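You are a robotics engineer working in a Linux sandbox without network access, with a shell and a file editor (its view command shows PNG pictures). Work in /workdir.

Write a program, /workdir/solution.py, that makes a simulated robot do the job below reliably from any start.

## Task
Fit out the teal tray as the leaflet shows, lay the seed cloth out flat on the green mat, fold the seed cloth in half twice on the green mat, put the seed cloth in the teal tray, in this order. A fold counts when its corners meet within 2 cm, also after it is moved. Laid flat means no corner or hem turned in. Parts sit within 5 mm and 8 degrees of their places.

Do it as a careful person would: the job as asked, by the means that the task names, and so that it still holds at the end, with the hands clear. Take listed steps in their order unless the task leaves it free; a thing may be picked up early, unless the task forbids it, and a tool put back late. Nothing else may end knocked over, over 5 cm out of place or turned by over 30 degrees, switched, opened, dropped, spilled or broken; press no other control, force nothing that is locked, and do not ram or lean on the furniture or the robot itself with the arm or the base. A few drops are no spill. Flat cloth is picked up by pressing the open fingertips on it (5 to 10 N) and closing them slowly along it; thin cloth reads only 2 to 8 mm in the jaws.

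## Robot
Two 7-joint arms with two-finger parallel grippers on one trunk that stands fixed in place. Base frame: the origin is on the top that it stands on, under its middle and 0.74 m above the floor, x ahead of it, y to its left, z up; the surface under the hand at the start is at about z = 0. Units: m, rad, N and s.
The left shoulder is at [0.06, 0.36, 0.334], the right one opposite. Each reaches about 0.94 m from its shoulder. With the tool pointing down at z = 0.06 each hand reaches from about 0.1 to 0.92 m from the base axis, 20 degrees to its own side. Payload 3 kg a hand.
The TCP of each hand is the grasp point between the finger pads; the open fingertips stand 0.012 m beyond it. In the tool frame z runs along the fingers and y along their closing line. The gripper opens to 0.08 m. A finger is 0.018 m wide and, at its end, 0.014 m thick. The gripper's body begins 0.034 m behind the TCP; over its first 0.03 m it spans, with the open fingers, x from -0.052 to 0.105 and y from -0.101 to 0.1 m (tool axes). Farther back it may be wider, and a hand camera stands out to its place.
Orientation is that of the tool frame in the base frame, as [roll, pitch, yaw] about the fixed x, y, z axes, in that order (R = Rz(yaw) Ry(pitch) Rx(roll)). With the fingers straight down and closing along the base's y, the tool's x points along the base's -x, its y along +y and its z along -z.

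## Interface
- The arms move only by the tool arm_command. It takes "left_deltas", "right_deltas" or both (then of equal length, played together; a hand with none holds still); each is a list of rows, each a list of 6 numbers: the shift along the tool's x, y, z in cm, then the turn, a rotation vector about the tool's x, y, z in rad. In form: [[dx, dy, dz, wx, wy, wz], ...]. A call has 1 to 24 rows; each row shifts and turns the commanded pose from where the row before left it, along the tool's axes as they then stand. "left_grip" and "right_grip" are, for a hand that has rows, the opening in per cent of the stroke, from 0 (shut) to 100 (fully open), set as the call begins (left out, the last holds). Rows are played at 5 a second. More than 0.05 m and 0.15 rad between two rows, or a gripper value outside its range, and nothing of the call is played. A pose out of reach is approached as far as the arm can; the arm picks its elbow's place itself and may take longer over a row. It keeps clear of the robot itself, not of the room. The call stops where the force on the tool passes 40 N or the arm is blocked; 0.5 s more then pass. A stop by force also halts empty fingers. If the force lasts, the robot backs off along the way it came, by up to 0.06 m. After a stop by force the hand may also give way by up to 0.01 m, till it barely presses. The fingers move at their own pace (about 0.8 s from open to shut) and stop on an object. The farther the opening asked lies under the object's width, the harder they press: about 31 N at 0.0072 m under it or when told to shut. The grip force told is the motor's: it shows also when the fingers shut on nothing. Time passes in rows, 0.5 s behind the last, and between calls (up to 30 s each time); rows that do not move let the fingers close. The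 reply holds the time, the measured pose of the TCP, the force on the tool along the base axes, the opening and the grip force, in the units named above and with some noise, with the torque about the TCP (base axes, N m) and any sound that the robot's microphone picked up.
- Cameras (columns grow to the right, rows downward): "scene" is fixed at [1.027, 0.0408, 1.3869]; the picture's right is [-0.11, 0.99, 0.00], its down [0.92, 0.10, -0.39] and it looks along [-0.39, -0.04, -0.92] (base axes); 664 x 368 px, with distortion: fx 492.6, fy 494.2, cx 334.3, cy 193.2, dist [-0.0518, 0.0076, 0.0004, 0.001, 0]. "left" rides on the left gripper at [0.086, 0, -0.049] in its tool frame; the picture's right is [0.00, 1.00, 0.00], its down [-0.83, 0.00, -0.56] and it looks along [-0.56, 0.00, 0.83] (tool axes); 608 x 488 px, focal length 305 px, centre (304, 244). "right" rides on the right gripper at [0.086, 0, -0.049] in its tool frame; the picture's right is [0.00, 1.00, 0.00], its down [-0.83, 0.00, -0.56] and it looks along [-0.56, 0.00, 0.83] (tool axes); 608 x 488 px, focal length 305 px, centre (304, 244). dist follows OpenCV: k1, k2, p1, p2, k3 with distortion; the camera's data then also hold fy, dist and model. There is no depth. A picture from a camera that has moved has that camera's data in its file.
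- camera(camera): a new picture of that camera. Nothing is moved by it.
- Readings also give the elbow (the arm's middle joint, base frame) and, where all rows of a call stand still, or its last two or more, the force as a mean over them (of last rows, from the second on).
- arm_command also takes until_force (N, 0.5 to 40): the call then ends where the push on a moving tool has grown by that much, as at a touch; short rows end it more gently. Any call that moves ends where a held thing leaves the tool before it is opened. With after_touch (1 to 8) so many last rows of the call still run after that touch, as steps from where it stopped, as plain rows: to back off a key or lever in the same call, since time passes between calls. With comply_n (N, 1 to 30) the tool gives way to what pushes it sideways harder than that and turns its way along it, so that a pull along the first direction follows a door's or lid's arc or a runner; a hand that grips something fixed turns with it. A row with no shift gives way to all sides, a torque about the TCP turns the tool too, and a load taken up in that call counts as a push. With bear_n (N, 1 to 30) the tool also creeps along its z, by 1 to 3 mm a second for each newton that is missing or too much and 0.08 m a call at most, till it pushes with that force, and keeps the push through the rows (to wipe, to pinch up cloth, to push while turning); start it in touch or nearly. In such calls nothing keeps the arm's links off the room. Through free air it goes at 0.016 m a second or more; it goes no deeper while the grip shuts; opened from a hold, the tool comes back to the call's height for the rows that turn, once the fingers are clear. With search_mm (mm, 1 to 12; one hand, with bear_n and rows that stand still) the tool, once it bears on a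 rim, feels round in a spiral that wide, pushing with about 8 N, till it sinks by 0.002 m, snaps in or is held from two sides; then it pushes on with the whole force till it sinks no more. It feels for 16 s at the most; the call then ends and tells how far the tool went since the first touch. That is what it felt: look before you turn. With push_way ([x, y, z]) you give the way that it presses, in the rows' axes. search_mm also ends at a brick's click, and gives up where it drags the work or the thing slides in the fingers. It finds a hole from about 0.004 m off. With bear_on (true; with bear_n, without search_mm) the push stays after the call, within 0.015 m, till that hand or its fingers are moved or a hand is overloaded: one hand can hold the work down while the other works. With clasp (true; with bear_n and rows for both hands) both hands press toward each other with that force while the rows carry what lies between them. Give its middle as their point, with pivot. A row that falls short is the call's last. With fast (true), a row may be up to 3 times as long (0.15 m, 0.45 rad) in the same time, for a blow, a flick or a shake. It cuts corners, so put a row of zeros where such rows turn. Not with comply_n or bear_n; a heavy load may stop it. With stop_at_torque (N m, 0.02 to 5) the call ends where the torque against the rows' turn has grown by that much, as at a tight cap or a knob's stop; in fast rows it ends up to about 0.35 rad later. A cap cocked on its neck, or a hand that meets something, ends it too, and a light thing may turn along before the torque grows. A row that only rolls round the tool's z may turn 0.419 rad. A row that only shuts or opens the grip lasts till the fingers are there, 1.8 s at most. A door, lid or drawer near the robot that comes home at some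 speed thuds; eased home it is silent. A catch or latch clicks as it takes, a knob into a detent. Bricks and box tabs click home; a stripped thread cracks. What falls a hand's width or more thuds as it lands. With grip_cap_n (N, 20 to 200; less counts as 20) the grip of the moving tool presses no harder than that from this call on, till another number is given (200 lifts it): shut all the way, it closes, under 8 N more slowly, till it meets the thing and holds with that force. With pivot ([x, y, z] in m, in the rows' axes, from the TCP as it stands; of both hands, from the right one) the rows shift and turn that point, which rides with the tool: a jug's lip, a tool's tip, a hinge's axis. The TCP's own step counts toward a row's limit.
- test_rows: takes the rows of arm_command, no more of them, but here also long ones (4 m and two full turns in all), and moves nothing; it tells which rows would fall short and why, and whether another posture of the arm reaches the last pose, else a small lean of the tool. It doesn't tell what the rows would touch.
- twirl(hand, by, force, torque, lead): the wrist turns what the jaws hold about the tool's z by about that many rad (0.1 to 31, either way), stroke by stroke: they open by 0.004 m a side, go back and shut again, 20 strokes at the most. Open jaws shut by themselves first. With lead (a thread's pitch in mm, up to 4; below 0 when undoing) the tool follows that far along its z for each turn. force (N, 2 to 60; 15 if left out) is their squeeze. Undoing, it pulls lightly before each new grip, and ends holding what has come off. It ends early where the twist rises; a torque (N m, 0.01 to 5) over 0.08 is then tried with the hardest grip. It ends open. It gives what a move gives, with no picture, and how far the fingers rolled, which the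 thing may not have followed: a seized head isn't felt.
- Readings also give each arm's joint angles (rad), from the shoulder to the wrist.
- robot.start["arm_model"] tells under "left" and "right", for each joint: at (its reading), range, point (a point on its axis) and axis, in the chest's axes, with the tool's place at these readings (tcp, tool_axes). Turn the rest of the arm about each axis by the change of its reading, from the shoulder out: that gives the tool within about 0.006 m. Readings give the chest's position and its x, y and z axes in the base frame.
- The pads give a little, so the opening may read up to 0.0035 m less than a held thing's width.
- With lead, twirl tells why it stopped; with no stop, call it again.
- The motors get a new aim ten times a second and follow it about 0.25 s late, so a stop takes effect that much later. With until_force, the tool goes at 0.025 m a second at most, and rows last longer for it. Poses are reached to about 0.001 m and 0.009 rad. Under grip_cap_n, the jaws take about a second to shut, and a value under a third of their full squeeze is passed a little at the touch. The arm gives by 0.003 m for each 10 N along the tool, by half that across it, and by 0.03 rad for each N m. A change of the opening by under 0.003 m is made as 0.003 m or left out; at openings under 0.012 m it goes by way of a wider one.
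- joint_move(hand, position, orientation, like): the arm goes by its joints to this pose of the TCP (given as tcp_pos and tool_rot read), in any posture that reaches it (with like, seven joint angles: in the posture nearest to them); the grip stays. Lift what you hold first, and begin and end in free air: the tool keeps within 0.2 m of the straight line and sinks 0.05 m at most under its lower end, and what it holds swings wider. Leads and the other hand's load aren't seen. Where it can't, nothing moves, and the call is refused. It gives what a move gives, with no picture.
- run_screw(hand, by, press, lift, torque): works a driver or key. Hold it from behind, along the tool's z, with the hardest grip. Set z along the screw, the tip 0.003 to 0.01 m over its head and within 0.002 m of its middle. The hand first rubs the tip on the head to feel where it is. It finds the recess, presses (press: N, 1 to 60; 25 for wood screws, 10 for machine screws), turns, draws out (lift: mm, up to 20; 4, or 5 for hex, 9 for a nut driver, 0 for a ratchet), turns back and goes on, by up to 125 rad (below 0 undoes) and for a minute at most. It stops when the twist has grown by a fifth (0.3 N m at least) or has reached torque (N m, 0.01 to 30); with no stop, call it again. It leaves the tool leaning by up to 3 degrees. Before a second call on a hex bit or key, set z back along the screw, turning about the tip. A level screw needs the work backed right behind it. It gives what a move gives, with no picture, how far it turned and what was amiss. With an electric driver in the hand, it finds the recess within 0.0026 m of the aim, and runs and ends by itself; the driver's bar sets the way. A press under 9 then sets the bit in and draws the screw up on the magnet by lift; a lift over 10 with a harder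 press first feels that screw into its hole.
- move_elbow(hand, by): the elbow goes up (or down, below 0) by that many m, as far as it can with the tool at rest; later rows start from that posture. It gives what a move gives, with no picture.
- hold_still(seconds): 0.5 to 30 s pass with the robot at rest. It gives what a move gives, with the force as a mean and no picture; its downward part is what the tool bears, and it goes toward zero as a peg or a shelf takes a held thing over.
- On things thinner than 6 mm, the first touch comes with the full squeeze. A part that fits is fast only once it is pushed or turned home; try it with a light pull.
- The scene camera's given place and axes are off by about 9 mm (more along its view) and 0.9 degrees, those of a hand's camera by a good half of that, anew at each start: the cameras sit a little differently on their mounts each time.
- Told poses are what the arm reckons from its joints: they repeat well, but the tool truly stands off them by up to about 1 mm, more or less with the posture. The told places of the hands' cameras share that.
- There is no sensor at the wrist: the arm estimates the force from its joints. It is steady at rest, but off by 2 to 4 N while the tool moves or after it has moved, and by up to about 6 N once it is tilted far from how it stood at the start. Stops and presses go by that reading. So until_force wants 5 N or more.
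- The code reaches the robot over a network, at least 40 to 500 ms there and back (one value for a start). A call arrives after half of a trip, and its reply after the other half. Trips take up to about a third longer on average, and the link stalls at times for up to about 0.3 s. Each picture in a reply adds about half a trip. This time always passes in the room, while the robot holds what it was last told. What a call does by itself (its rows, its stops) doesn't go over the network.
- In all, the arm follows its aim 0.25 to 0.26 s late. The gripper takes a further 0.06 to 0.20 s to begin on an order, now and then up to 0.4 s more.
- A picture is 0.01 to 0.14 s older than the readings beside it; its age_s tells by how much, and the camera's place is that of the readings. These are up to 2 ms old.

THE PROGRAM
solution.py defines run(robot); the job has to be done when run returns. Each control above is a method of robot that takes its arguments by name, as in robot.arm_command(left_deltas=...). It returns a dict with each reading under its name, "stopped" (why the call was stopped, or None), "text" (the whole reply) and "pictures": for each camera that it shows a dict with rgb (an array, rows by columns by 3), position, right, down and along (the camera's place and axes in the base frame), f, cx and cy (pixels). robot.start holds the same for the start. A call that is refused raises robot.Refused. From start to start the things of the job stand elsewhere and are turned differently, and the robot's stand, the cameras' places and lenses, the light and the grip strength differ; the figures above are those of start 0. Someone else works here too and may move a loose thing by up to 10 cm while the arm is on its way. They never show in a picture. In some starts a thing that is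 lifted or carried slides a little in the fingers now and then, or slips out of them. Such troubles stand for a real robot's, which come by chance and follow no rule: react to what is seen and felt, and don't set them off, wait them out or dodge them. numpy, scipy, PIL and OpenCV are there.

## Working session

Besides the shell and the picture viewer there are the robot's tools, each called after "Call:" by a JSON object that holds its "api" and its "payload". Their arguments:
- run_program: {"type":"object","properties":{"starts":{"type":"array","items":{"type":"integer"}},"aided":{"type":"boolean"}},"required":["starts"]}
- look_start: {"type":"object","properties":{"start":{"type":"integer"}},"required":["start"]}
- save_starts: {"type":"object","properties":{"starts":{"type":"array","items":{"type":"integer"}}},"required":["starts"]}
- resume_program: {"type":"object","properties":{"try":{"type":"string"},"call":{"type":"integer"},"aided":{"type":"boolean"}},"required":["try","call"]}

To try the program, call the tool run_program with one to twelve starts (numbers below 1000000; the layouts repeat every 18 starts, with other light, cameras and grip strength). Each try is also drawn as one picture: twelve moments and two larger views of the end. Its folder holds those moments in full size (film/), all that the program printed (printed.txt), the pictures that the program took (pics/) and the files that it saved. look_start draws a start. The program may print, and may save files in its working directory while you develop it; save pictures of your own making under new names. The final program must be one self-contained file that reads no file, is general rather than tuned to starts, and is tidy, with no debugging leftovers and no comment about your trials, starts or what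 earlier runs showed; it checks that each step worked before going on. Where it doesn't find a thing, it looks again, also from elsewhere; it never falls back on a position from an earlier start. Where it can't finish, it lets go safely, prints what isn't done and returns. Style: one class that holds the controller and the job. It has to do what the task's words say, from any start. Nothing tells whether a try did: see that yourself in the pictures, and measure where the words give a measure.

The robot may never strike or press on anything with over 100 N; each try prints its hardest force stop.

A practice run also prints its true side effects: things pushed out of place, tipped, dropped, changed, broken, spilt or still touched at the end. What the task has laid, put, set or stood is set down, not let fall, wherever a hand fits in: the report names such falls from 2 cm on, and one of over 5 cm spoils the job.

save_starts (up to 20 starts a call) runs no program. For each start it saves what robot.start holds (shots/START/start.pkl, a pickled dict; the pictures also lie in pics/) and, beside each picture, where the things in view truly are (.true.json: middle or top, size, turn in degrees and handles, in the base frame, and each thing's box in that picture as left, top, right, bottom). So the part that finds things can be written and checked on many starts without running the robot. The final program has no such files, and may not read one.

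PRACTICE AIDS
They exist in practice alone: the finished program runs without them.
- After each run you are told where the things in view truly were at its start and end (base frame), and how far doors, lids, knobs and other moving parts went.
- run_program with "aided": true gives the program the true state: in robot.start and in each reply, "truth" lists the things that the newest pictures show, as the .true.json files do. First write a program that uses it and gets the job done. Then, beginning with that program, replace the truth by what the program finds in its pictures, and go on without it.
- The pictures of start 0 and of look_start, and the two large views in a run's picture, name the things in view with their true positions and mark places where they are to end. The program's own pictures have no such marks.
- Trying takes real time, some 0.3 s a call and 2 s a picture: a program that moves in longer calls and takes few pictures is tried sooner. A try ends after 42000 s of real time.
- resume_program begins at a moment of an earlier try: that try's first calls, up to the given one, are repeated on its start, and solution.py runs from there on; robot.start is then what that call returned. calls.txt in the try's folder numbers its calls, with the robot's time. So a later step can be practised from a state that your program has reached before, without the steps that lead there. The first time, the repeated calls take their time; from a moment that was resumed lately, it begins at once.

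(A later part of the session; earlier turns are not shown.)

View /workdir/v/a.png

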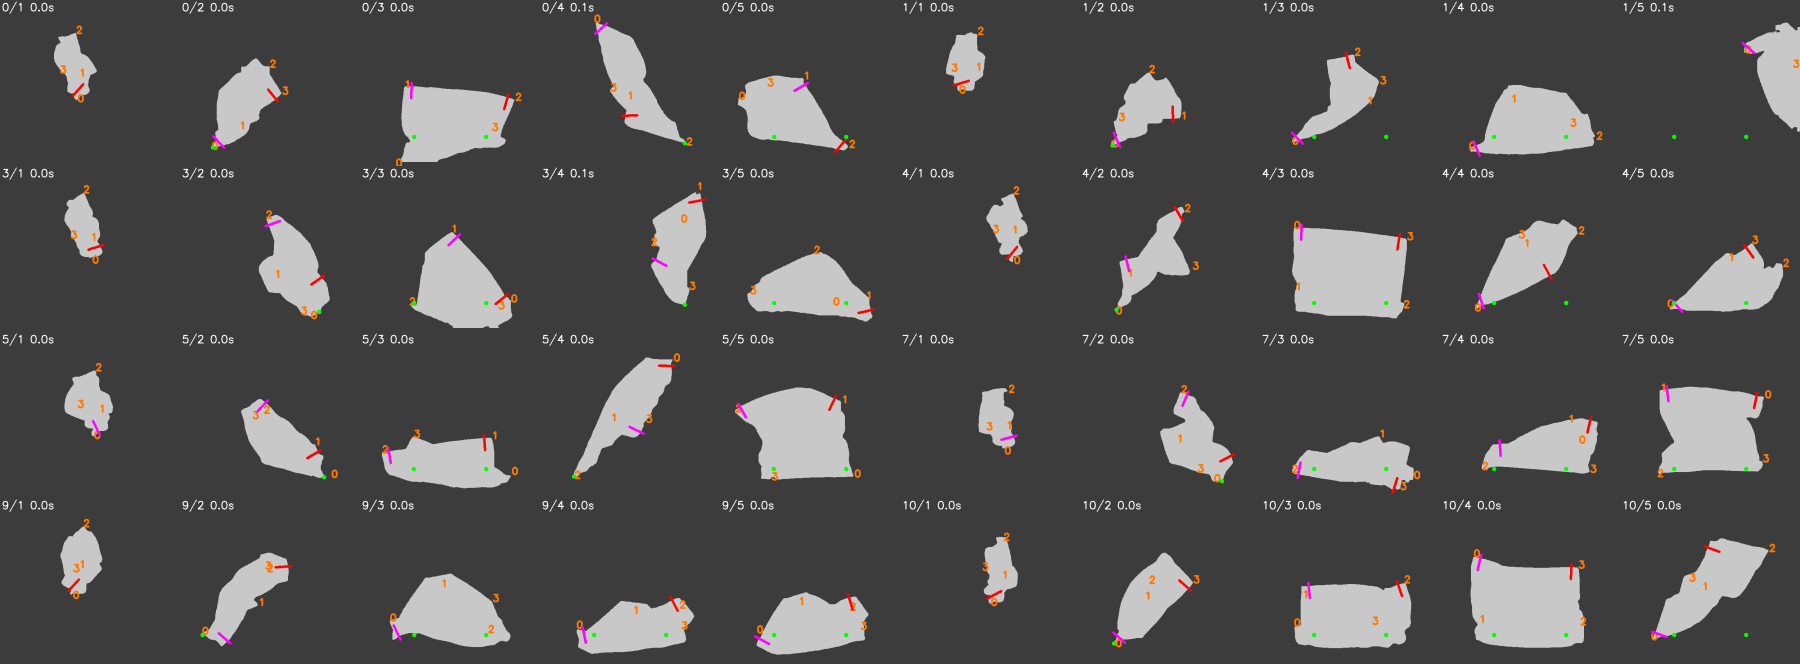

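```bash
cd /workdir && cat dev/build.sh && cat dev/r_cloth.py && cat dev/dbg.py && cat dev/last.sh && wc -l src/* && cat src/a_head.py src/e_class.py
```

```text
#!/bin/bash
# build.sh runner [show.pkl]
cd /workdir; cat src/*.py dev/dbg.py > solution.py
if [ -n "$2" ]; then python3 - "$2" >> solution.py <<'P'
import sys,pickle,base64
d=pickle.load(open(sys.argv[1],'rb')); d.pop('edge',None)
print('_STATE = %r'%base64.b64encode(pickle.dumps(d)))
P
fi
cat dev/$1.py >> solution.py; python3 -m py_compile solution.py; date

def run(robot):
    job = SproutingTrayJob(robot)
    job.survey(); TRUE_TRAY(job)
    try:
        edge = job.lay_flat()
        for hands, d, layers in ((HANDS, way(np.pi), 1), (['left'], way(-np.pi / 2), 2)):
            for _ in range(2):
                ok = job.fold(edge, hands, d, layers)
                edge = job.see_cloth()
                if ok: break
        job.stow(edge)
        job.move({'left': camera_pose(job.tray[:2] + [0, 0.15], 0.35, -np.pi / 2)}, opening=STROKE)
        job.look('left'); job._views = job._views[-1:] * 2; SHOW(job, None, {}, 'end', 0.25)
    except Trouble as e:
        print(e); NOTE('TROUBLE', e)

import pickle, time
_T0 = time.time()
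_N = [0]
def LOG(tag, job, hands=HANDS):
    s = job.state
    print('%6.1f %-9s' % (s['time'], tag), *['%s %s F%s w%.1f g%.0f |' % (h[0], np.round(np.array(s[h + '_tcp_pos']) * 1000).astype(int), np.round(job.force(h)).astype(int), job.width(h) * 1000, s[h + '_grasp_force']) for h in hands], (s['stopped'] or '')[:110], 'rt%d' % (time.time() - _T0), file=open('log.txt', 'a'))
def NOTE(*a):
    print(*a, file=open('log.txt', 'a'))
_look = SproutingTrayJob.look
def look(self, hand):
    cam = self.robot.camera
    class R:
        def camera(_, camera):
            r = cam(camera=camera); self._truth = r.get('truth'); return r
    robot, self.robot = self.robot, R()
    try: v = _look(self, hand)
    finally: self.robot = robot
    self._views = getattr(self, '_views', [])[-3:] + [v]
    return v
SproutingTrayJob.look = look
def TRUE(job, name='seed cloth'):
    return [t for t in (getattr(job, '_truth', None) or []) if t['name'] == name]
def SHOW(job, edge, poses={}, text='', dy=0):
    _N[0] += 1
    lo = job.mat[:2] - [0.23, 0.25 - dy]
    grid = table_grid(lo, job.mat[:2] + [0.23, 0.25 + dy], 0.001)
    a, b = [sample(v.rgb, project(v, at(grid, 0.002))) for v in job._views[-2:]]
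    im = np.clip(np.where(grid[..., 1:] > job.mat[1], a, b), 0, 255).astype(np.uint8)
    px = lambda p: (int(round((p[1] - lo[1]) * 1000)), int(round((p[0] - lo[0]) * 1000)))
    if edge is not None:
        for p in edge[::2]: cv2.circle(im, px(p), 0, (0, 0, 255), -1)
        for t in cloth_tips(edge):
            cv2.putText(im, '%d %.1f' % (t.angle, t.corner), px(t.point), 0, 0.4, (0, 0, 160), 1)
        text += ' area %.2f' % (area_of(edge) / CLOTH ** 2)
        sh = shape_of(edge); NOTE('   shape', np.round(sh.sides * 1000), 'blunt %.0f dent %.0f bulge %.0f' % (sh.bluntest, sh.dent * 1000, sh.bulge * 1000))
    for h, p in poses.items():
        d = tool_axes(p)[:2, 1] * 0.022
        cv2.line(im, px(p[:2] - d), px(p[:2] + d), (255, 0, 0) if h == 'left' else (255, 0, 255), 2)
        cv2.line(im, px(p[:2]), px(p[:2] + tool_axes(p)[:2, 0] * 0.05), (255, 0, 0) if h == 'left' else (255, 0, 255), 1)
    tr = TRUE(job)
    for t in tr:
        for k, c in enumerate(t['own_corners']): cv2.circle(im, px(c), 4, (255, 120, 0), 2)
        text += ' open %.2f' % t['lies_open']
        NOTE('   corners', np.round(np.array(t['own_corners']) * 1000).astype(int).tolist(), t['lies_open'], t['top_z'])
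    cv2.putText(im, '%d %s' % (_N[0], text), (3, 452), 0, 0.7, (255, 255, 0), 2)
    cv2.imwrite('show_%02d.png' % _N[0], im[..., ::-1])
    pickle.dump(dict(edge=edge, truth=tr, mat=job.mat, leaflet=job.leaflet, gains=job.gains, mounts=job.mounts, tray=job.tray, poses=poses, aim=job.aim), open('show_%02d.pkl' % _N[0], 'wb'))
    NOTE('show', _N[0], text)
def RESUME(robot):
    import base64
    d = pickle.loads(base64.b64decode(_STATE))
    job = SproutingTrayJob.__new__(SproutingTrayJob)
    st = robot.hold_still(seconds=0.5)
    job.__init__(SimpleNamespace(start=st)); job.robot = robot
    for k in ('mat', 'leaflet', 'gains', 'mounts', 'tray', 'aim'): setattr(job, k, d[k])
    job.aim = {h: job.measured(h) for h in HANDS}
    job._truth = d['truth']
    return job
_S = [0]
def SNAP(job, tag, cams=HANDS):
    _S[0] += 1
    ims = []
    for c in cams:
        r = job.robot.camera(camera=c)
        if r.get('truth'): job._truth = r['truth']
        im = np.array(r['pictures'][c]['rgb'])
        im = im[130:450, 104:504] if c != 'scene' else cv2.resize(im, (577, 320))
        ims.append(im)
    im = np.ascontiguousarray(np.hstack(ims)[..., ::-1])
    cv2.putText(im, '%d %s' % (_S[0], tag), (3, 310), 0, 0.6, (0, 0, 255), 2)
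    cv2.imwrite('snap_%02d.png' % _S[0], im)
    for t in TRUE(job): NOTE('   snap', _S[0], tag, np.round(np.array(t['own_corners']) * 1000).astype(int).tolist(), t['lies_open'], t['top_z'])
def CORNERS(job):
    return np.array(TRUE(job)[0]['own_corners'])[:, :2]
def TRUE_TRAY(job):
    for st in (job._truth or []), (job.robot.start.get('truth') or []):
        for t in st:
            if t['name'] == 'teal tray' and 'centre' in t:
                yaw = np.radians(t['yaw'] - 90); job.tray = np.array([*(np.array(t['centre'][:2]) + 0.007 * way(yaw)), yaw]); return
#!/bin/bash
cd /workdir; R=$(ls -d runs/* | tail -1); echo $R; grep -v "snap" $R/log.txt | cut -c1-130; tail -3 $R/printed.txt; python3 dev/mont.py v/a.png ${1:-3} ${2:-0.6} $R/snap_*.png; python3 dev/mont.py v/b.png 4 0.9 $R/show_*.png
python3 - <<'P'
import cv2,sys
sys.path.insert(0,'/workdir/dev')
from tools import *
a,b=cv2.imread('/workdir/v/a.png'),cv2.imread('/workdir/v/b.png')
W=max(a.shape[1],b.shape[1]); cv2.imwrite('/workdir/v/c.png',np.vstack([np.pad(i,((0,0),(0,W-i.shape[1]),(0,0))) for i in (a,b)]))
P
date
  116 src/a_head.py
  165 src/b_vision.py
  152 src/d_cloth_vision.py
  175 src/e_class.py
  274 src/g_cloth.py
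  882 total
"""Fit out the sprouting tray, lay the seed cloth flat, fold it twice and put it in the tray."""
from itertools import combinations, product
from types import SimpleNamespace

import cv2
import numpy as np
from scipy.optimize import least_squares
from scipy.spatial.transform import Rotation

HANDS = ("left", "right")
SIDE = {"left": 1.0, "right": -1.0}
UP = np.array([0.0, 0.0, 1.0])

# The hand, in its tool frame (m).
TIP = 0.012
STROKE = 0.08
CAMERA_MOUNT = np.array([0.086, 0.0, -0.049])
FLIP = np.diag([-1.0, 1.0, -1.0])
HAND_BOXES = (((-0.034, -0.101, -0.12), (0.034, 0.101, -0.034)),
              ((-0.052, -0.025, -0.12), (0.105, 0.025, -0.034)))
REACH = 0.79

# The things of the job (m).
CLOTH = 0.313
LAYER = 0.0012
TRAY = 0.23
TRAY_HEIGHT = 0.032

# A pinch across a hem: how far inside it the inner fingertip stands, and the opening (m).
HEM_DEPTH = 0.034
HEM_OPENING = 0.044

# The mat's colour as log(G/R), log(G/B); every picture is balanced to it.
MAT_CHROMA = np.array([0.27, 0.16])


# ---------------------------------------------------------------- geometry

def unit(v):
    v = np.asarray(v, float)
    return v / np.maximum(np.linalg.norm(v, axis=-1, keepdims=True), 1e-12)


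def wrap(angle, period=2 * np.pi):
    return (angle + period / 2) % period - period / 2


def heading(v):
    return float(np.arctan2(v[1], v[0]))


def way(angle):
    return np.array([np.cos(angle), np.sin(angle)])


def cross(a, b):
    return a[..., 0] * b[..., 1] - a[..., 1] * b[..., 0]


def at(xy, z):
    xy = np.asarray(xy, float)[..., :2]
    return np.concatenate([xy, np.broadcast_to(z, xy.shape[:-1])[..., None]], -1)


def turned(yaw, pitch=0.0, roll=0.0):
    return Rotation.from_euler("xyz", [roll, pitch, yaw]).as_matrix()


def pose(xy, z, yaw, pitch=0.0, roll=0.0):
    """A hand's pose: fingers down, the camera behind them as seen along yaw.

    Pitch swings the fingertips ahead and roll swings them to the left. Yaw is not wrapped.
    """
    return np.array([xy[0], xy[1], z, yaw, pitch, roll], float)


def tool_axes(p):
    return turned(p[3], -p[4], p[5]) @ FLIP


def raised(p, by):
    return p + [0, 0, by, 0, 0, 0]


def shifted(p, by):
    return p + [by[0], by[1], 0, 0, 0, 0]


def left_of(v):
    return np.array([-v[1], v[0]])


def camera_pose(xy, z, yaw, pitch=0.0, roll=0.0):
    """The pose that puts a hand's camera at a point."""
    p = pose(xy, z, yaw, pitch, roll)
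    p[:3] -= tool_axes(p) @ CAMERA_MOUNT
    return p


def outline(corners, spacing, inset=0.0):
    """Points along a level polygon (anticlockwise), with their tangents and outward normals."""
    points, tangents = [], []
    for a, b in zip(corners, np.roll(corners, -1, 0)):
        length = np.linalg.norm(b - a)
        steps = np.linspace(inset, length - inset, spacing)[:, None]
        points.append(a + steps * unit(b - a))
        tangents.append(np.tile(unit(b - a), (spacing, 1)))
    tangents = np.vstack(tangents)
    return np.vstack(points), tangents, np.cross(tangents, UP)


def rectangle(centre, yaw, length, width, z=0.0):
    signs = np.array([[-1, -1], [1, -1], [1, 1], [-1, 1]])
    return at(np.asarray(centre)[:2] + (signs * [length / 2, width / 2]) @ turned(yaw)[:2, :2].T, z)


# ---------------------------------------------------------------- room for the hands

def hand_points(p):
    """Points on the hand's body and camera at a pose."""
    local = [np.array(list(product(*(np.linspace(a, b, n) for a, b, n in zip(low, high, counts)))))
             for (low, high), counts in zip(HAND_BOXES, ((3, 9, 3), (7, 3, 3)))]
    return p[:3] + np.vstack(local) @ tool_axes(p).T


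def finger_points(p, opening):
    """The corners of the two fingertips at a pose."""
    spans = [sign * (opening / 2 + thick) for sign in (-1, 1) for thick in (0.0, 0.014)]
    return p[:3] + np.array(list(product((-0.009, 0.009), spans, (TIP,)))) @ tool_axes(p).T


def box_distance(points, centre, yaw, size):
    """Roughly how far points are from an upright box that stands on the table."""
    local = np.abs((points[:, :2] - centre[:2]) @ turned(yaw)[:2, :2]) - np.array(size[:2]) / 2
    return np.maximum(local.max(1), points[:, 2] - size[2]).min()


def shoulder(hand):
    return np.array([0.06, 0.36 * SIDE[hand]])


def in_reach(hand, p, margin=0.3):
    """Whether the wrist gets to a pose, and the last joint is in range there."""
    arm = p[:2] - 0.3 * tool_axes(p)[:2, 2] - shoulder(hand)
    twist = SIDE[hand] * (p[3] - heading(arm))
    return 0.27 < np.linalg.norm(arm) < REACH and -3.64 + margin < twist < 2.07 - margin


def gap_between(left, right):
    """Roughly the least room between the two hands and forearms."""
    hands, arms = [], []
    for hand, p in zip(HANDS, (left, right)):
        hands.append(hand_points(p))
        wrist = p[:3] - 0.31 * tool_axes(p)[:, 2]
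        back = shoulder(hand) - wrist[:2]
        rise = np.interp(np.linalg.norm(back), (0.35, 0.6, 0.8), (1.3, 0.6, 0.15))
        forearm = [wrist + at(unit(back) * d, rise * max(d - 0.09, 0.0)) for d in np.linspace(0, 0.33, 12)]
        arms.append(np.vstack([np.linspace(p[:3] - 0.13 * tool_axes(p)[:, 2], wrist, 7), forearm]))

    def least(a, b):
        return np.linalg.norm(a[:, None] - b, axis=-1).min()

    return min(least(*hands) - 0.005, least(*arms) - 0.115,
               least(hands[0], arms[1]) - 0.06, least(hands[1], arms[0]) - 0.06)


def hem_grip(hem, inward, yaw):
    """A pinch across a hem: one fingertip stays on the cloth while the other scrapes the hem up to it."""
    return SimpleNamespace(pose=pose(hem + (HEM_DEPTH - HEM_OPENING / 2) * inward, TIP + 0.01, yaw),
                           opening=HEM_OPENING, follow=HEM_OPENING / 2 * inward)


def straddle_grip(point, yaw, opening):
    """A pinch that gathers a tip of the cloth from both sides."""
    return SimpleNamespace(pose=pose(point, TIP + 0.01, yaw), opening=opening, follow=np.zeros(2))


class Trouble(Exception):
    """A step of the job did not work."""


class Slip(Trouble):
    """A hand lost what it held."""


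class SproutingTrayJob:
    """The controller and the job."""

    def __init__(self, robot):
        self.robot = robot
        self.state = robot.start
        self.aim = {hand: np.zeros(6) for hand in HANDS}
        self.aim = {hand: self.measured(hand) for hand in HANDS}
        self.gains = {hand: np.ones(3, np.float32) for hand in HANDS}
        self.mounts = {hand: np.zeros(6) for hand in HANDS}
        self.mat = self.leaflet = self.tray = None
        self.misses = []

    # ------------------------------------------------------------ motion

    def measured(self, hand):
        axes = Rotation.from_euler("xyz", self.state[hand + "_tool_rot"]).as_matrix()
        roll, pitch, yaw = Rotation.from_matrix(axes @ FLIP).as_euler("xyz")
        p = self.state[hand + "_tcp_pos"]
        return pose(p, p[2], self.aim[hand][3] + wrap(yaw - self.aim[hand][3]), -pitch, roll)

    def width(self, hand):
        return self.state[hand + "_gripper_width"]

    def force(self, hand):
        return np.array(self.state.get(hand + "_mean force", self.state[hand + "_force"]))

    def move(self, paths, step=0.045, opening=None, rest=0, **options):
        """Move hands together through their poses; returns why they were stopped, if they were."""
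        paths = {hand: np.vstack([self.aim[hand], path]) for hand, path in paths.items()}
        poses = {hand: [path[0]] for hand, path in paths.items()}
        for leg in range(1, len(next(iter(paths.values())))):
            spans = [path[leg] - path[leg - 1] for path in paths.values()]
            count = max(max(np.linalg.norm(s[:3]) / step, np.hypot(s[3], np.hypot(s[4], s[5])) / 0.125) for s in spans)
            for hand, path in paths.items():
                poses[hand] += list(np.linspace(path[leg - 1], path[leg], max(1, int(np.ceil(count))) + 1)[1:])
        rows = {hand: [self.row(a, b) for a, b in zip(line, line[1:])] + [[0.0] * 6] * rest
                for hand, line in poses.items()}
        if opening is not None:
            options.update({hand + "_grip": float(np.clip(100 * opening / STROKE, 0, 100)) for hand in paths})
        for first in range(0, len(next(iter(rows.values()))), 24):
            self.state = self.robot.arm_command(**{hand + "_deltas": line[first:first + 24]
                                                   for hand, line in rows.items()}, **options)
            for hand, line in poses.items():
                self.aim[hand] = line[min(first + 24, len(line) - 1)]
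                reached = self.measured(hand)
                if self.state["stopped"] or "bear_n" in options or np.linalg.norm((reached - self.aim[hand])[:3]) > 0.008:
                    self.aim[hand] = reached
            if self.state["stopped"]:
                break
        return self.state["stopped"]

    @staticmethod
    def row(start, end):
        axes = tool_axes(start)
        turn = Rotation.from_matrix(axes.T @ tool_axes(end)).as_rotvec()
        return [float(v) for v in (*(100 * (end - start)[:3] @ axes), *turn)]

    def holds(self, hand):
        return self.width(hand) > 0.0008

    def carry(self, paths, **options):
        """Move hands that hold something, and go no further if they lose it or are stopped."""
        stopped = self.move(paths, **options)
        if not all(self.holds(hand) for hand in paths):
            raise Slip("what was held slipped from the fingers")
        if stopped and "until_force" not in options:
            raise Trouble(stopped)

    def stay(self, hands, rows=1, **options):
        return self.move({hand: self.aim[hand] for hand in hands}, rest=rows - 1, **options)

    def look(self, hand):
        view = make_view(self.robot.camera(camera=hand)["pictures"][hand], hand, self.width(hand) < 0.015)
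        view.rgb = np.where(view.rgb.min(-1, keepdims=True) > 250, view.rgb, view.rgb * self.gains[hand])
        return remounted(view, self.mounts[hand])

    def room_at(self, p, opening):
        """The least room between a hand and the things about the mat that it could hit."""
        points = np.vstack([hand_points(p), finger_points(p, opening)])
        rooms = [points[:, 1].min() - (self.mat[1] - 0.65)]
        if self.leaflet is not None:
            ahead = points[:, :2] @ self.leaflet.normal - self.leaflet.depth + 0.48 * points[:, 2]
            beside = np.abs(points[:, 1] - self.mat[1]) - 0.28
            rooms.append(np.max([0.9 * ahead, beside, points[:, 2] - 0.27], 0).min())
        if self.tray is not None:
            rooms.append(box_distance(points, self.tray, self.tray[2], (TRAY, TRAY, TRAY_HEIGHT)))
            pocket = self.tray[:2] - 0.122 * way(self.tray[2])
            rooms.append(box_distance(points, pocket, self.tray[2], (0.016, 0.064, 0.095)))
        return min(rooms)

    # ------------------------------------------------------------ finding the way about

    def survey(self):
        """Find the mat, and calibrate both cameras on its edges."""
        self.move({hand: camera_pose((0.44, 0.24 * SIDE[hand]), 0.40, 0.0, -0.3) for hand in HANDS}, opening=STROKE)
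        views = [self.look(hand) for hand in HANDS]
        mat = locate_mat(views)
        if mat is None:
            raise Trouble("the green mat was not found")
        for ahead, aside, z, yaw in ((0.0, 0.26, 0.27, 1.57), (0.15, 0.2, 0.32, 2.6)):
            self.move({hand: camera_pose(mat[:2] + [ahead, aside * SIDE[hand]], z, -yaw * SIDE[hand], -0.1)
                       for hand in HANDS})
            views += [self.look(hand) for hand in HANDS]
        self.gains, self.mounts, self.mat, share = calibrate(views, mat)
```

```bash
cd /workdir && cat src/g_cloth.py
```

```text
    # ------------------------------------------------------------ handling the cloth

    def watch_pose(self, hand):
        return camera_pose(self.mat[:2] + [0.0, 0.2 * SIDE[hand]], 0.41, -SIDE[hand] * np.pi / 2, -0.05)

    def rest_pose(self, hand):
        return pose(self.mat[:2] + [-0.05, 0.38 * SIDE[hand]], 0.3, -SIDE[hand] * np.pi / 2)

    def see_cloth(self):
        self.move({hand: self.watch_pose(hand) for hand in HANDS}, opening=STROKE)
        views = [self.look(hand) for hand in HANDS]
        self.leaflet = locate_leaflet(views, self.mat) or self.leaflet
        edge = cloth_outline(views, self.mat, self.leaflet)
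        if edge is None:
            raise Trouble("the cloth was not found")
        return edge

    def can_pinch(self, hand, grip):
        on_table = np.abs(grip.pose[1] - self.mat[1]) < 0.2 and grip.pose[0] < self.mat[0] + 0.21
        return on_table and in_reach(hand, grip.pose) and self.room_at(grip.pose, grip.opening) > 0.003

    def grips_at(self, hand, edge, tip):
        """The ways in which a hand can pinch a tip of the cloth, each with a cost."""
        grips = []
        for sign in (1, -1):
            near, hem, far = edge[(tip.index + sign * np.array([4, 10, 22])) % len(edge)]
            inward = sign * left_of(unit(far - near))
            width = chord(edge, hem, inward)
            for yaw in heading(far - near) + np.pi * np.arange(-2, 3):
                grips.append((0.0, hem_grip(hem, inward, yaw) if width > 0.03 else
                              straddle_grip(hem + inward * width / 2, yaw, 0.046)))
        for yaw in heading(tip.inward) + np.pi * np.arange(-2, 3):
            grips.append((0.5 * (tip.angle > 75), straddle_grip(tip.point + 0.022 * tip.inward, yaw, 0.046)))
        return [(cost + sum(0.6 for p in self.misses if np.linalg.norm((p - grip.pose)[:4] * [1, 1, 0, 0.03]) < 0.012), grip)
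                for cost, grip in grips if self.can_pinch(hand, grip)]

    def pinch(self, grips):
        """Press the open fingertips on the cloth, close them, and lift a little."""
        idle = {hand: [self.rest_pose(hand)] * 2 for hand in HANDS if hand not in grips}
        openings = {hand + "_grip": 100 * grip.opening / STROKE for hand, grip in grips.items()}
        self.move({**idle, **{hand: [raised(grip.pose, 0.15), raised(grip.pose, 0.025)] for hand, grip in grips.items()}},
                  **openings)
        self.move({hand: grip.pose for hand, grip in grips.items()}, step=0.013)
        self.stay(grips, 5, bear_n=8)
        LOG('pressed', self)
        self.move({hand: shifted(self.aim[hand], grip.follow) for hand, grip in grips.items()},
                  step=0.012, rest=2, opening=0.0, bear_n=8)
        LOG('pinch', self)
        self.move({hand: raised(self.aim[hand], 0.012) for hand in grips}, opening=0.0, rest=1)
        LOG('lifted', self)
        missed = [grip.pose for hand, grip in grips.items() if not self.holds(hand)]
        if missed:
            self.misses += missed
            self.let_go(grips)
        return not missed

    def let_go(self, hands):
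        self.stay(hands, 1, opening=0.04)
        self.move({hand: raised(self.aim[hand], 0.1) for hand in hands})

    def smooth_down(self, hands, ahead, layers):
        """Let go of a hem that was laid down moving ahead, and stroke it flat with the rear finger."""
        opening, lean = 0.03, 0.3
        self.stay(hands, 1, opening=opening)
        SNAP(self, 'open', hands)
        paths = {}
        for hand in hands:
            start = self.aim[hand]
            tilted = pose((0, 0), 0, start[3], 0, lean * np.sign(cross(way(start[3]), ahead)))
            tips = finger_points(tilted, opening)
            heel = tips[np.argsort(tips[:, 2])[:2]].mean(0)
            paths[hand] = [shifted(raised(tilted, layers * LAYER + z - heel[2]), start[:2] + s * ahead - heel[:2])
                           for s, z in ((-0.022, 0.012), (-0.002, 0.011), (0.014, 0.007), (0.022, 0.003))]
        self.move(paths, step=0.01)
        self.stay(hands, 2, bear_n=6)
        LOG('smoothed', self)
        self.move({hand: [raised(self.aim[hand], 0.03), (raised(self.aim[hand], 0.11)) * [1, 1, 1, 1, 0, 0]] for hand in hands})

    # ------------------------------------------------------------ laying the cloth flat

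    def choose_tip(self, edge):
        """The grip for one hand on the tip that sticks out most."""
        options = [(cost - 12 * np.linalg.norm(tip.point - edge.mean(0)) - 4 * tip.point[0] + 0.01 * tip.angle
                    + 0.4 * (way(grip.pose[3]) @ tip.inward < 0) + 0.1 * abs(grip.pose[3] + SIDE[hand] * 2.3)
                    - SIDE[hand] * self.mat[1], hand, grip)
                   for tip in cloth_tips(edge) for hand in HANDS for cost, grip in self.grips_at(hand, edge, tip)]
        if not options:
            raise Trouble("no part of the cloth can be reached")
        _, hand, grip = min(options, key=lambda option: option[0])
        return {hand: grip}

    def choose_pair(self, edge, held):
        """The grips for both hands on the most promising two tips, or None."""
        pairs = [(pair_worth(edge, a, b, held), a, b) for a, b in combinations(cloth_tips(edge), 2)]
        best, choice = 0.25, None
        for worth, a, b in sorted(pairs, key=lambda pair: -pair[0]):
            for on_left, on_right in ((a, b), (b, a)) if worth > best else ():
                swing = wrap(np.pi / 2 - heading(on_left.point - on_right.point))
                for (cost_l, left), (cost_r, right) in product(self.grips_at("left", edge, on_left),
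                                                               self.grips_at("right", edge, on_right)):
                    askew = abs(left.pose[3] + swing + np.pi / 2) + abs(right.pose[3] + swing - np.pi / 2)
                    score = worth - 0.3 * (cost_l + cost_r) - 0.07 * askew - 0.03 * abs(swing)
                    if score > best and abs(swing) < 2.0 and min(
                            gap_between(shifted(left.pose, k * left.follow), shifted(right.pose, k * right.follow))
                            for k in (0, 1)) > 0.015:
                        best, choice = score, {"left": left, "right": right}
        return choice

    def trail(self, hand):
        """Let the cloth hang from one hand, and trail it across the mat; returns where it was let go."""
        side, mat = SIDE[hand], self.mat[:2]
        other = "right" if hand == "left" else "left"
        yaw = -side * 2.3
        self.move({other: self.rest_pose(other)})
        start = mat + [-0.17, -0.17 * side]
        start = shoulder(hand) + unit(start - shoulder(hand)) * min(np.linalg.norm(start - shoulder(hand)), 0.64)
        end = mat + [0.16, 0.15 * side]
        self.carry({hand: [raised(self.aim[hand], 0.04), pose(mat + [-0.05, 0.0], 0.32, yaw), pose(start, 0.44, yaw)]}, rest=3)
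        self.carry({hand: [pose(end + 0.15 * (start - end), 0.05, yaw), pose(end, 0.028, yaw)]}, step=0.03)
        self.let_go([hand])
        return [end]

    def spread(self):
        """Let the cloth hang taut between both hands, and trail it across the mat; returns where it was let go."""
        left, right = self.aim["left"], self.aim["right"]
        middle, span = (left[:2] + right[:2]) / 2, np.linalg.norm(left[:2] - right[:2])
        start = heading(left - right)
        swing = wrap(np.pi / 2 - start)
        askew = {hand: np.clip(self.aim[hand][3] + swing + SIDE[hand] * np.pi / 2, -1.5, 1.5) for hand in HANDS}

        def line(ahead, z, width, share):
            return {hand: pose(self.mat[:2] + [ahead, SIDE[hand] * width / 2], z,
                               share * askew[hand] - SIDE[hand] * np.pi / 2) for hand in HANDS}

        share = next((k for k in (1.0, 0.7, 0.4) if gap_between(*line(0.0, 0.4, span, k).values()) > 0.03), 0.0)
        top = line(-0.12, 0.40, span, share)
        self.carry({hand: [pose(middle + k * (self.mat[:2] + [-0.12, 0.0] - middle) + SIDE[hand] * span / 2 * way(start + k * swing),
                                0.03 + 0.37 * k ** 0.7, self.aim[hand][3] + k * (top[hand][3] - self.aim[hand][3]))
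                           for k in (0.03, 0.25, 0.5, 0.75, 1.0)] for hand in HANDS})
        LOG('up', self)
        self.carry(line(-0.12, 0.40, CLOTH + 0.02, share), step=0.01, until_force=5)
        LOG('stretched', self)
        span = self.aim["left"][1] - self.aim["right"][1] - 0.006
        if span > CLOTH + 0.008:
            raise Slip("the hands hold opposite corners")
        self.carry(line(-0.245, 0.40, span, share), step=0.025, rest=3)
        self.carry({hand: [line(ahead, z, span, share)[hand] for ahead, z in ((-0.235, 0.392), (-0.215, 0.375), (0.11, 0.045))]
                    for hand in HANDS}, step=0.03)
        self.carry(line(0.168, 0.024, span, share), step=0.015)
        LOG('laid', self)
        held = [self.aim[hand][:2] for hand in HANDS]
        if span > CLOTH - 0.07 and share * max(map(abs, askew.values())) < 0.6:
            self.smooth_down(HANDS, way(0.0), 1)
        else:
            self.let_go(HANDS)
        return held

    def lay_flat(self):
        """Open the cloth out pass by pass; returns its outline once it lies flat."""
        held, areas = [], []
        for _ in range(9):
            edge = self.see_cloth()
            if lies_flat(edge):
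                SHOW(self, edge, {}, 'FLAT')
                return edge
            areas.append(area_of(edge) / CLOTH ** 2)
            stuck = len(areas) > 2 and max(areas[-3:]) < min(0.65, areas[-3] + 0.05)
            grips = self.choose_pair(edge, held) if areas[-1] > 0.19 and not stuck else None
            grips = grips or self.choose_tip(edge)
            SHOW(self, edge, {h: g.pose for h, g in grips.items()})
            if not self.pinch(grips):
                continue
            self.misses = []
            try:
                held = self.spread() if len(grips) == 2 else self.trail(*grips)
            except Slip:
                LOG('slip', self)
                held = self.recover_cloth()
            if len(held) < 2:
                areas = []
        raise Trouble("the cloth would not lie flat")

    def recover_cloth(self):
        """After a slip, trail the cloth out with a hand that still holds it."""
        holding = sorted((hand for hand in HANDS if self.holds(hand) and self.width(hand) < 0.02), key=self.width)
        if holding:
            self.stay([hand for hand in HANDS if hand != holding[0]], 1, opening=STROKE)
            try:
                return self.trail(holding[0])
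            except Slip:
                pass
        self.let_go(HANDS)
        return []

    # ------------------------------------------------------------ folding the cloth

    def fold(self, edge, hands, direction, layers):
        """Carry the cloth's end over to its other end, with a hand at each corner or one in the middle."""
        corners = four_corners(edge)
        near, far = end_of(corners, -direction)[::-1], end_of(corners, direction)
        across = unit(near[0] - near[1])
        ahead, length = -left_of(across), np.linalg.norm(far.mean(0) - near.mean(0))
        width = np.linalg.norm(near[0] - near[1])
        if len(hands) == 2:
            offsets = {hand: SIDE[hand] * np.sign(across[1]) * (width / 2 - 0.022) for hand in hands}
            yaws = {hand: wrap(heading(across) + SIDE[hand] * np.pi / 2, np.pi) - SIDE[hand] * np.pi / 2 for hand in hands}
        else:
            offsets, yaws = {hands[0]: 0.0}, {hands[0]: wrap(heading(across), np.pi) - SIDE[hands[0]] * np.pi}
        grips = {}
        for hand in hands:
            spot = near.mean(0) + offsets[hand] * across
            hem = edge[np.linalg.norm(edge - spot, axis=1) < 0.014]
            grips[hand] = hem_grip(spot + ahead * np.median((hem - spot) @ ahead) if len(hem) else spot, ahead, yaws[hand])
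        SHOW(self, edge, {h: g.pose for h, g in grips.items()}, 'fold')
        if not self.pinch(grips):
            return False
        SNAP(self, 'pinched', hands)

        def over(end, s, height):
            turn = wrap(heading(end[0] - end[1]) - heading(across))
            side = unit(end[0] - end[1])
            return {hand: pose(end.mean(0) + offsets[hand] * side - s * left_of(side), TIP + height, yaws[hand] + turn)
                    for hand in hands}

        stops = [over(near, HEM_DEPTH + 0.024, 0.03), over((near + far) / 2, -0.008, length / 2 - HEM_DEPTH - 0.008),
                 over(far, -HEM_DEPTH - 0.05, 0.058)]
        self.carry({hand: [stop[hand] for stop in stops] for hand in hands}, step=0.02, rest=2)
        far = self.see_end(hands, far, ahead)
        SNAP(self, 'look', hands)
        stops = [over(far, -HEM_DEPTH - 0.015, 0.026), over(far, -HEM_DEPTH + 0.006, 2 * layers * LAYER + 0.008)]
        self.carry({hand: [stop[hand] for stop in stops] for hand in hands}, step=0.01, rest=1)
        LOG('over', self)
        self.smooth_down(hands, ahead, 2 * layers)
        return True

    def see_end(self, hands, corners, ahead):
        """Where the corners ahead of the holding hands lie now."""
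        found = corners.copy()
        for hand in hands:
            edge = cloth_outline([self.look(hand)], self.mat, self.leaflet, (self.aim[hand][:2] + 0.03 * ahead, ahead))
            for k, sign in enumerate((1, -1)):
                if edge is not None and np.linalg.norm(corners[k] - self.aim[hand][:2]) < 0.2:
                    seen = edge[np.argmax(edge @ (ahead + sign * left_of(ahead)))]
                    if np.linalg.norm(seen - corners[k]) < 0.04:
                        found[k] = seen
        NOTE('ends', np.round(corners * 1000).tolist(), np.round(found * 1000).tolist())
        return found

    def stow(self, edge):
        """Take the folded cloth by its four corners, and trail it into the tray."""
        hand = "left"
        corners = four_corners(edge)
        corner = corners[np.argmin(corners @ [1, 1])]
        inward = unit(corners.mean(0) - corner)
        grip = straddle_grip(corner + 0.032 * inward, heading(inward) - np.pi, 0.075)
        SHOW(self, edge, {hand: grip.pose}, 'stow')
        if not self.pinch({hand: grip}):
            return False
        SNAP(self, 'pinched', [hand, 'scene'])
        ahead, reach = way(self.tray[2] - np.pi / 4), np.linalg.norm(corners.mean(0) - corner)
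        start = self.aim[hand]

        def in_tray(s, height):
            return pose(self.tray[:2] + s * ahead, TIP + 0.016 + height, heading(ahead))

        self.carry({hand: [shifted(raised(start, 0.1), 0.06 * inward), shifted(raised(start, 0.25), 0.14 * inward),
                           in_tray(-reach - 0.05, 0.25)]}, step=0.03, rest=4)
        SNAP(self, 'hang', [hand, 'scene'])
        self.carry({hand: [in_tray(-reach - 0.02, 2 * reach - 0.02), in_tray(reach - 0.065, 0.025), in_tray(reach - 0.032, 0.008)]}, step=0.02)
        LOG('stowed', self)
        self.stay([hand], 1, opening=0.06)
        self.move({hand: raised(self.aim[hand], 0.15)})
        return True
```

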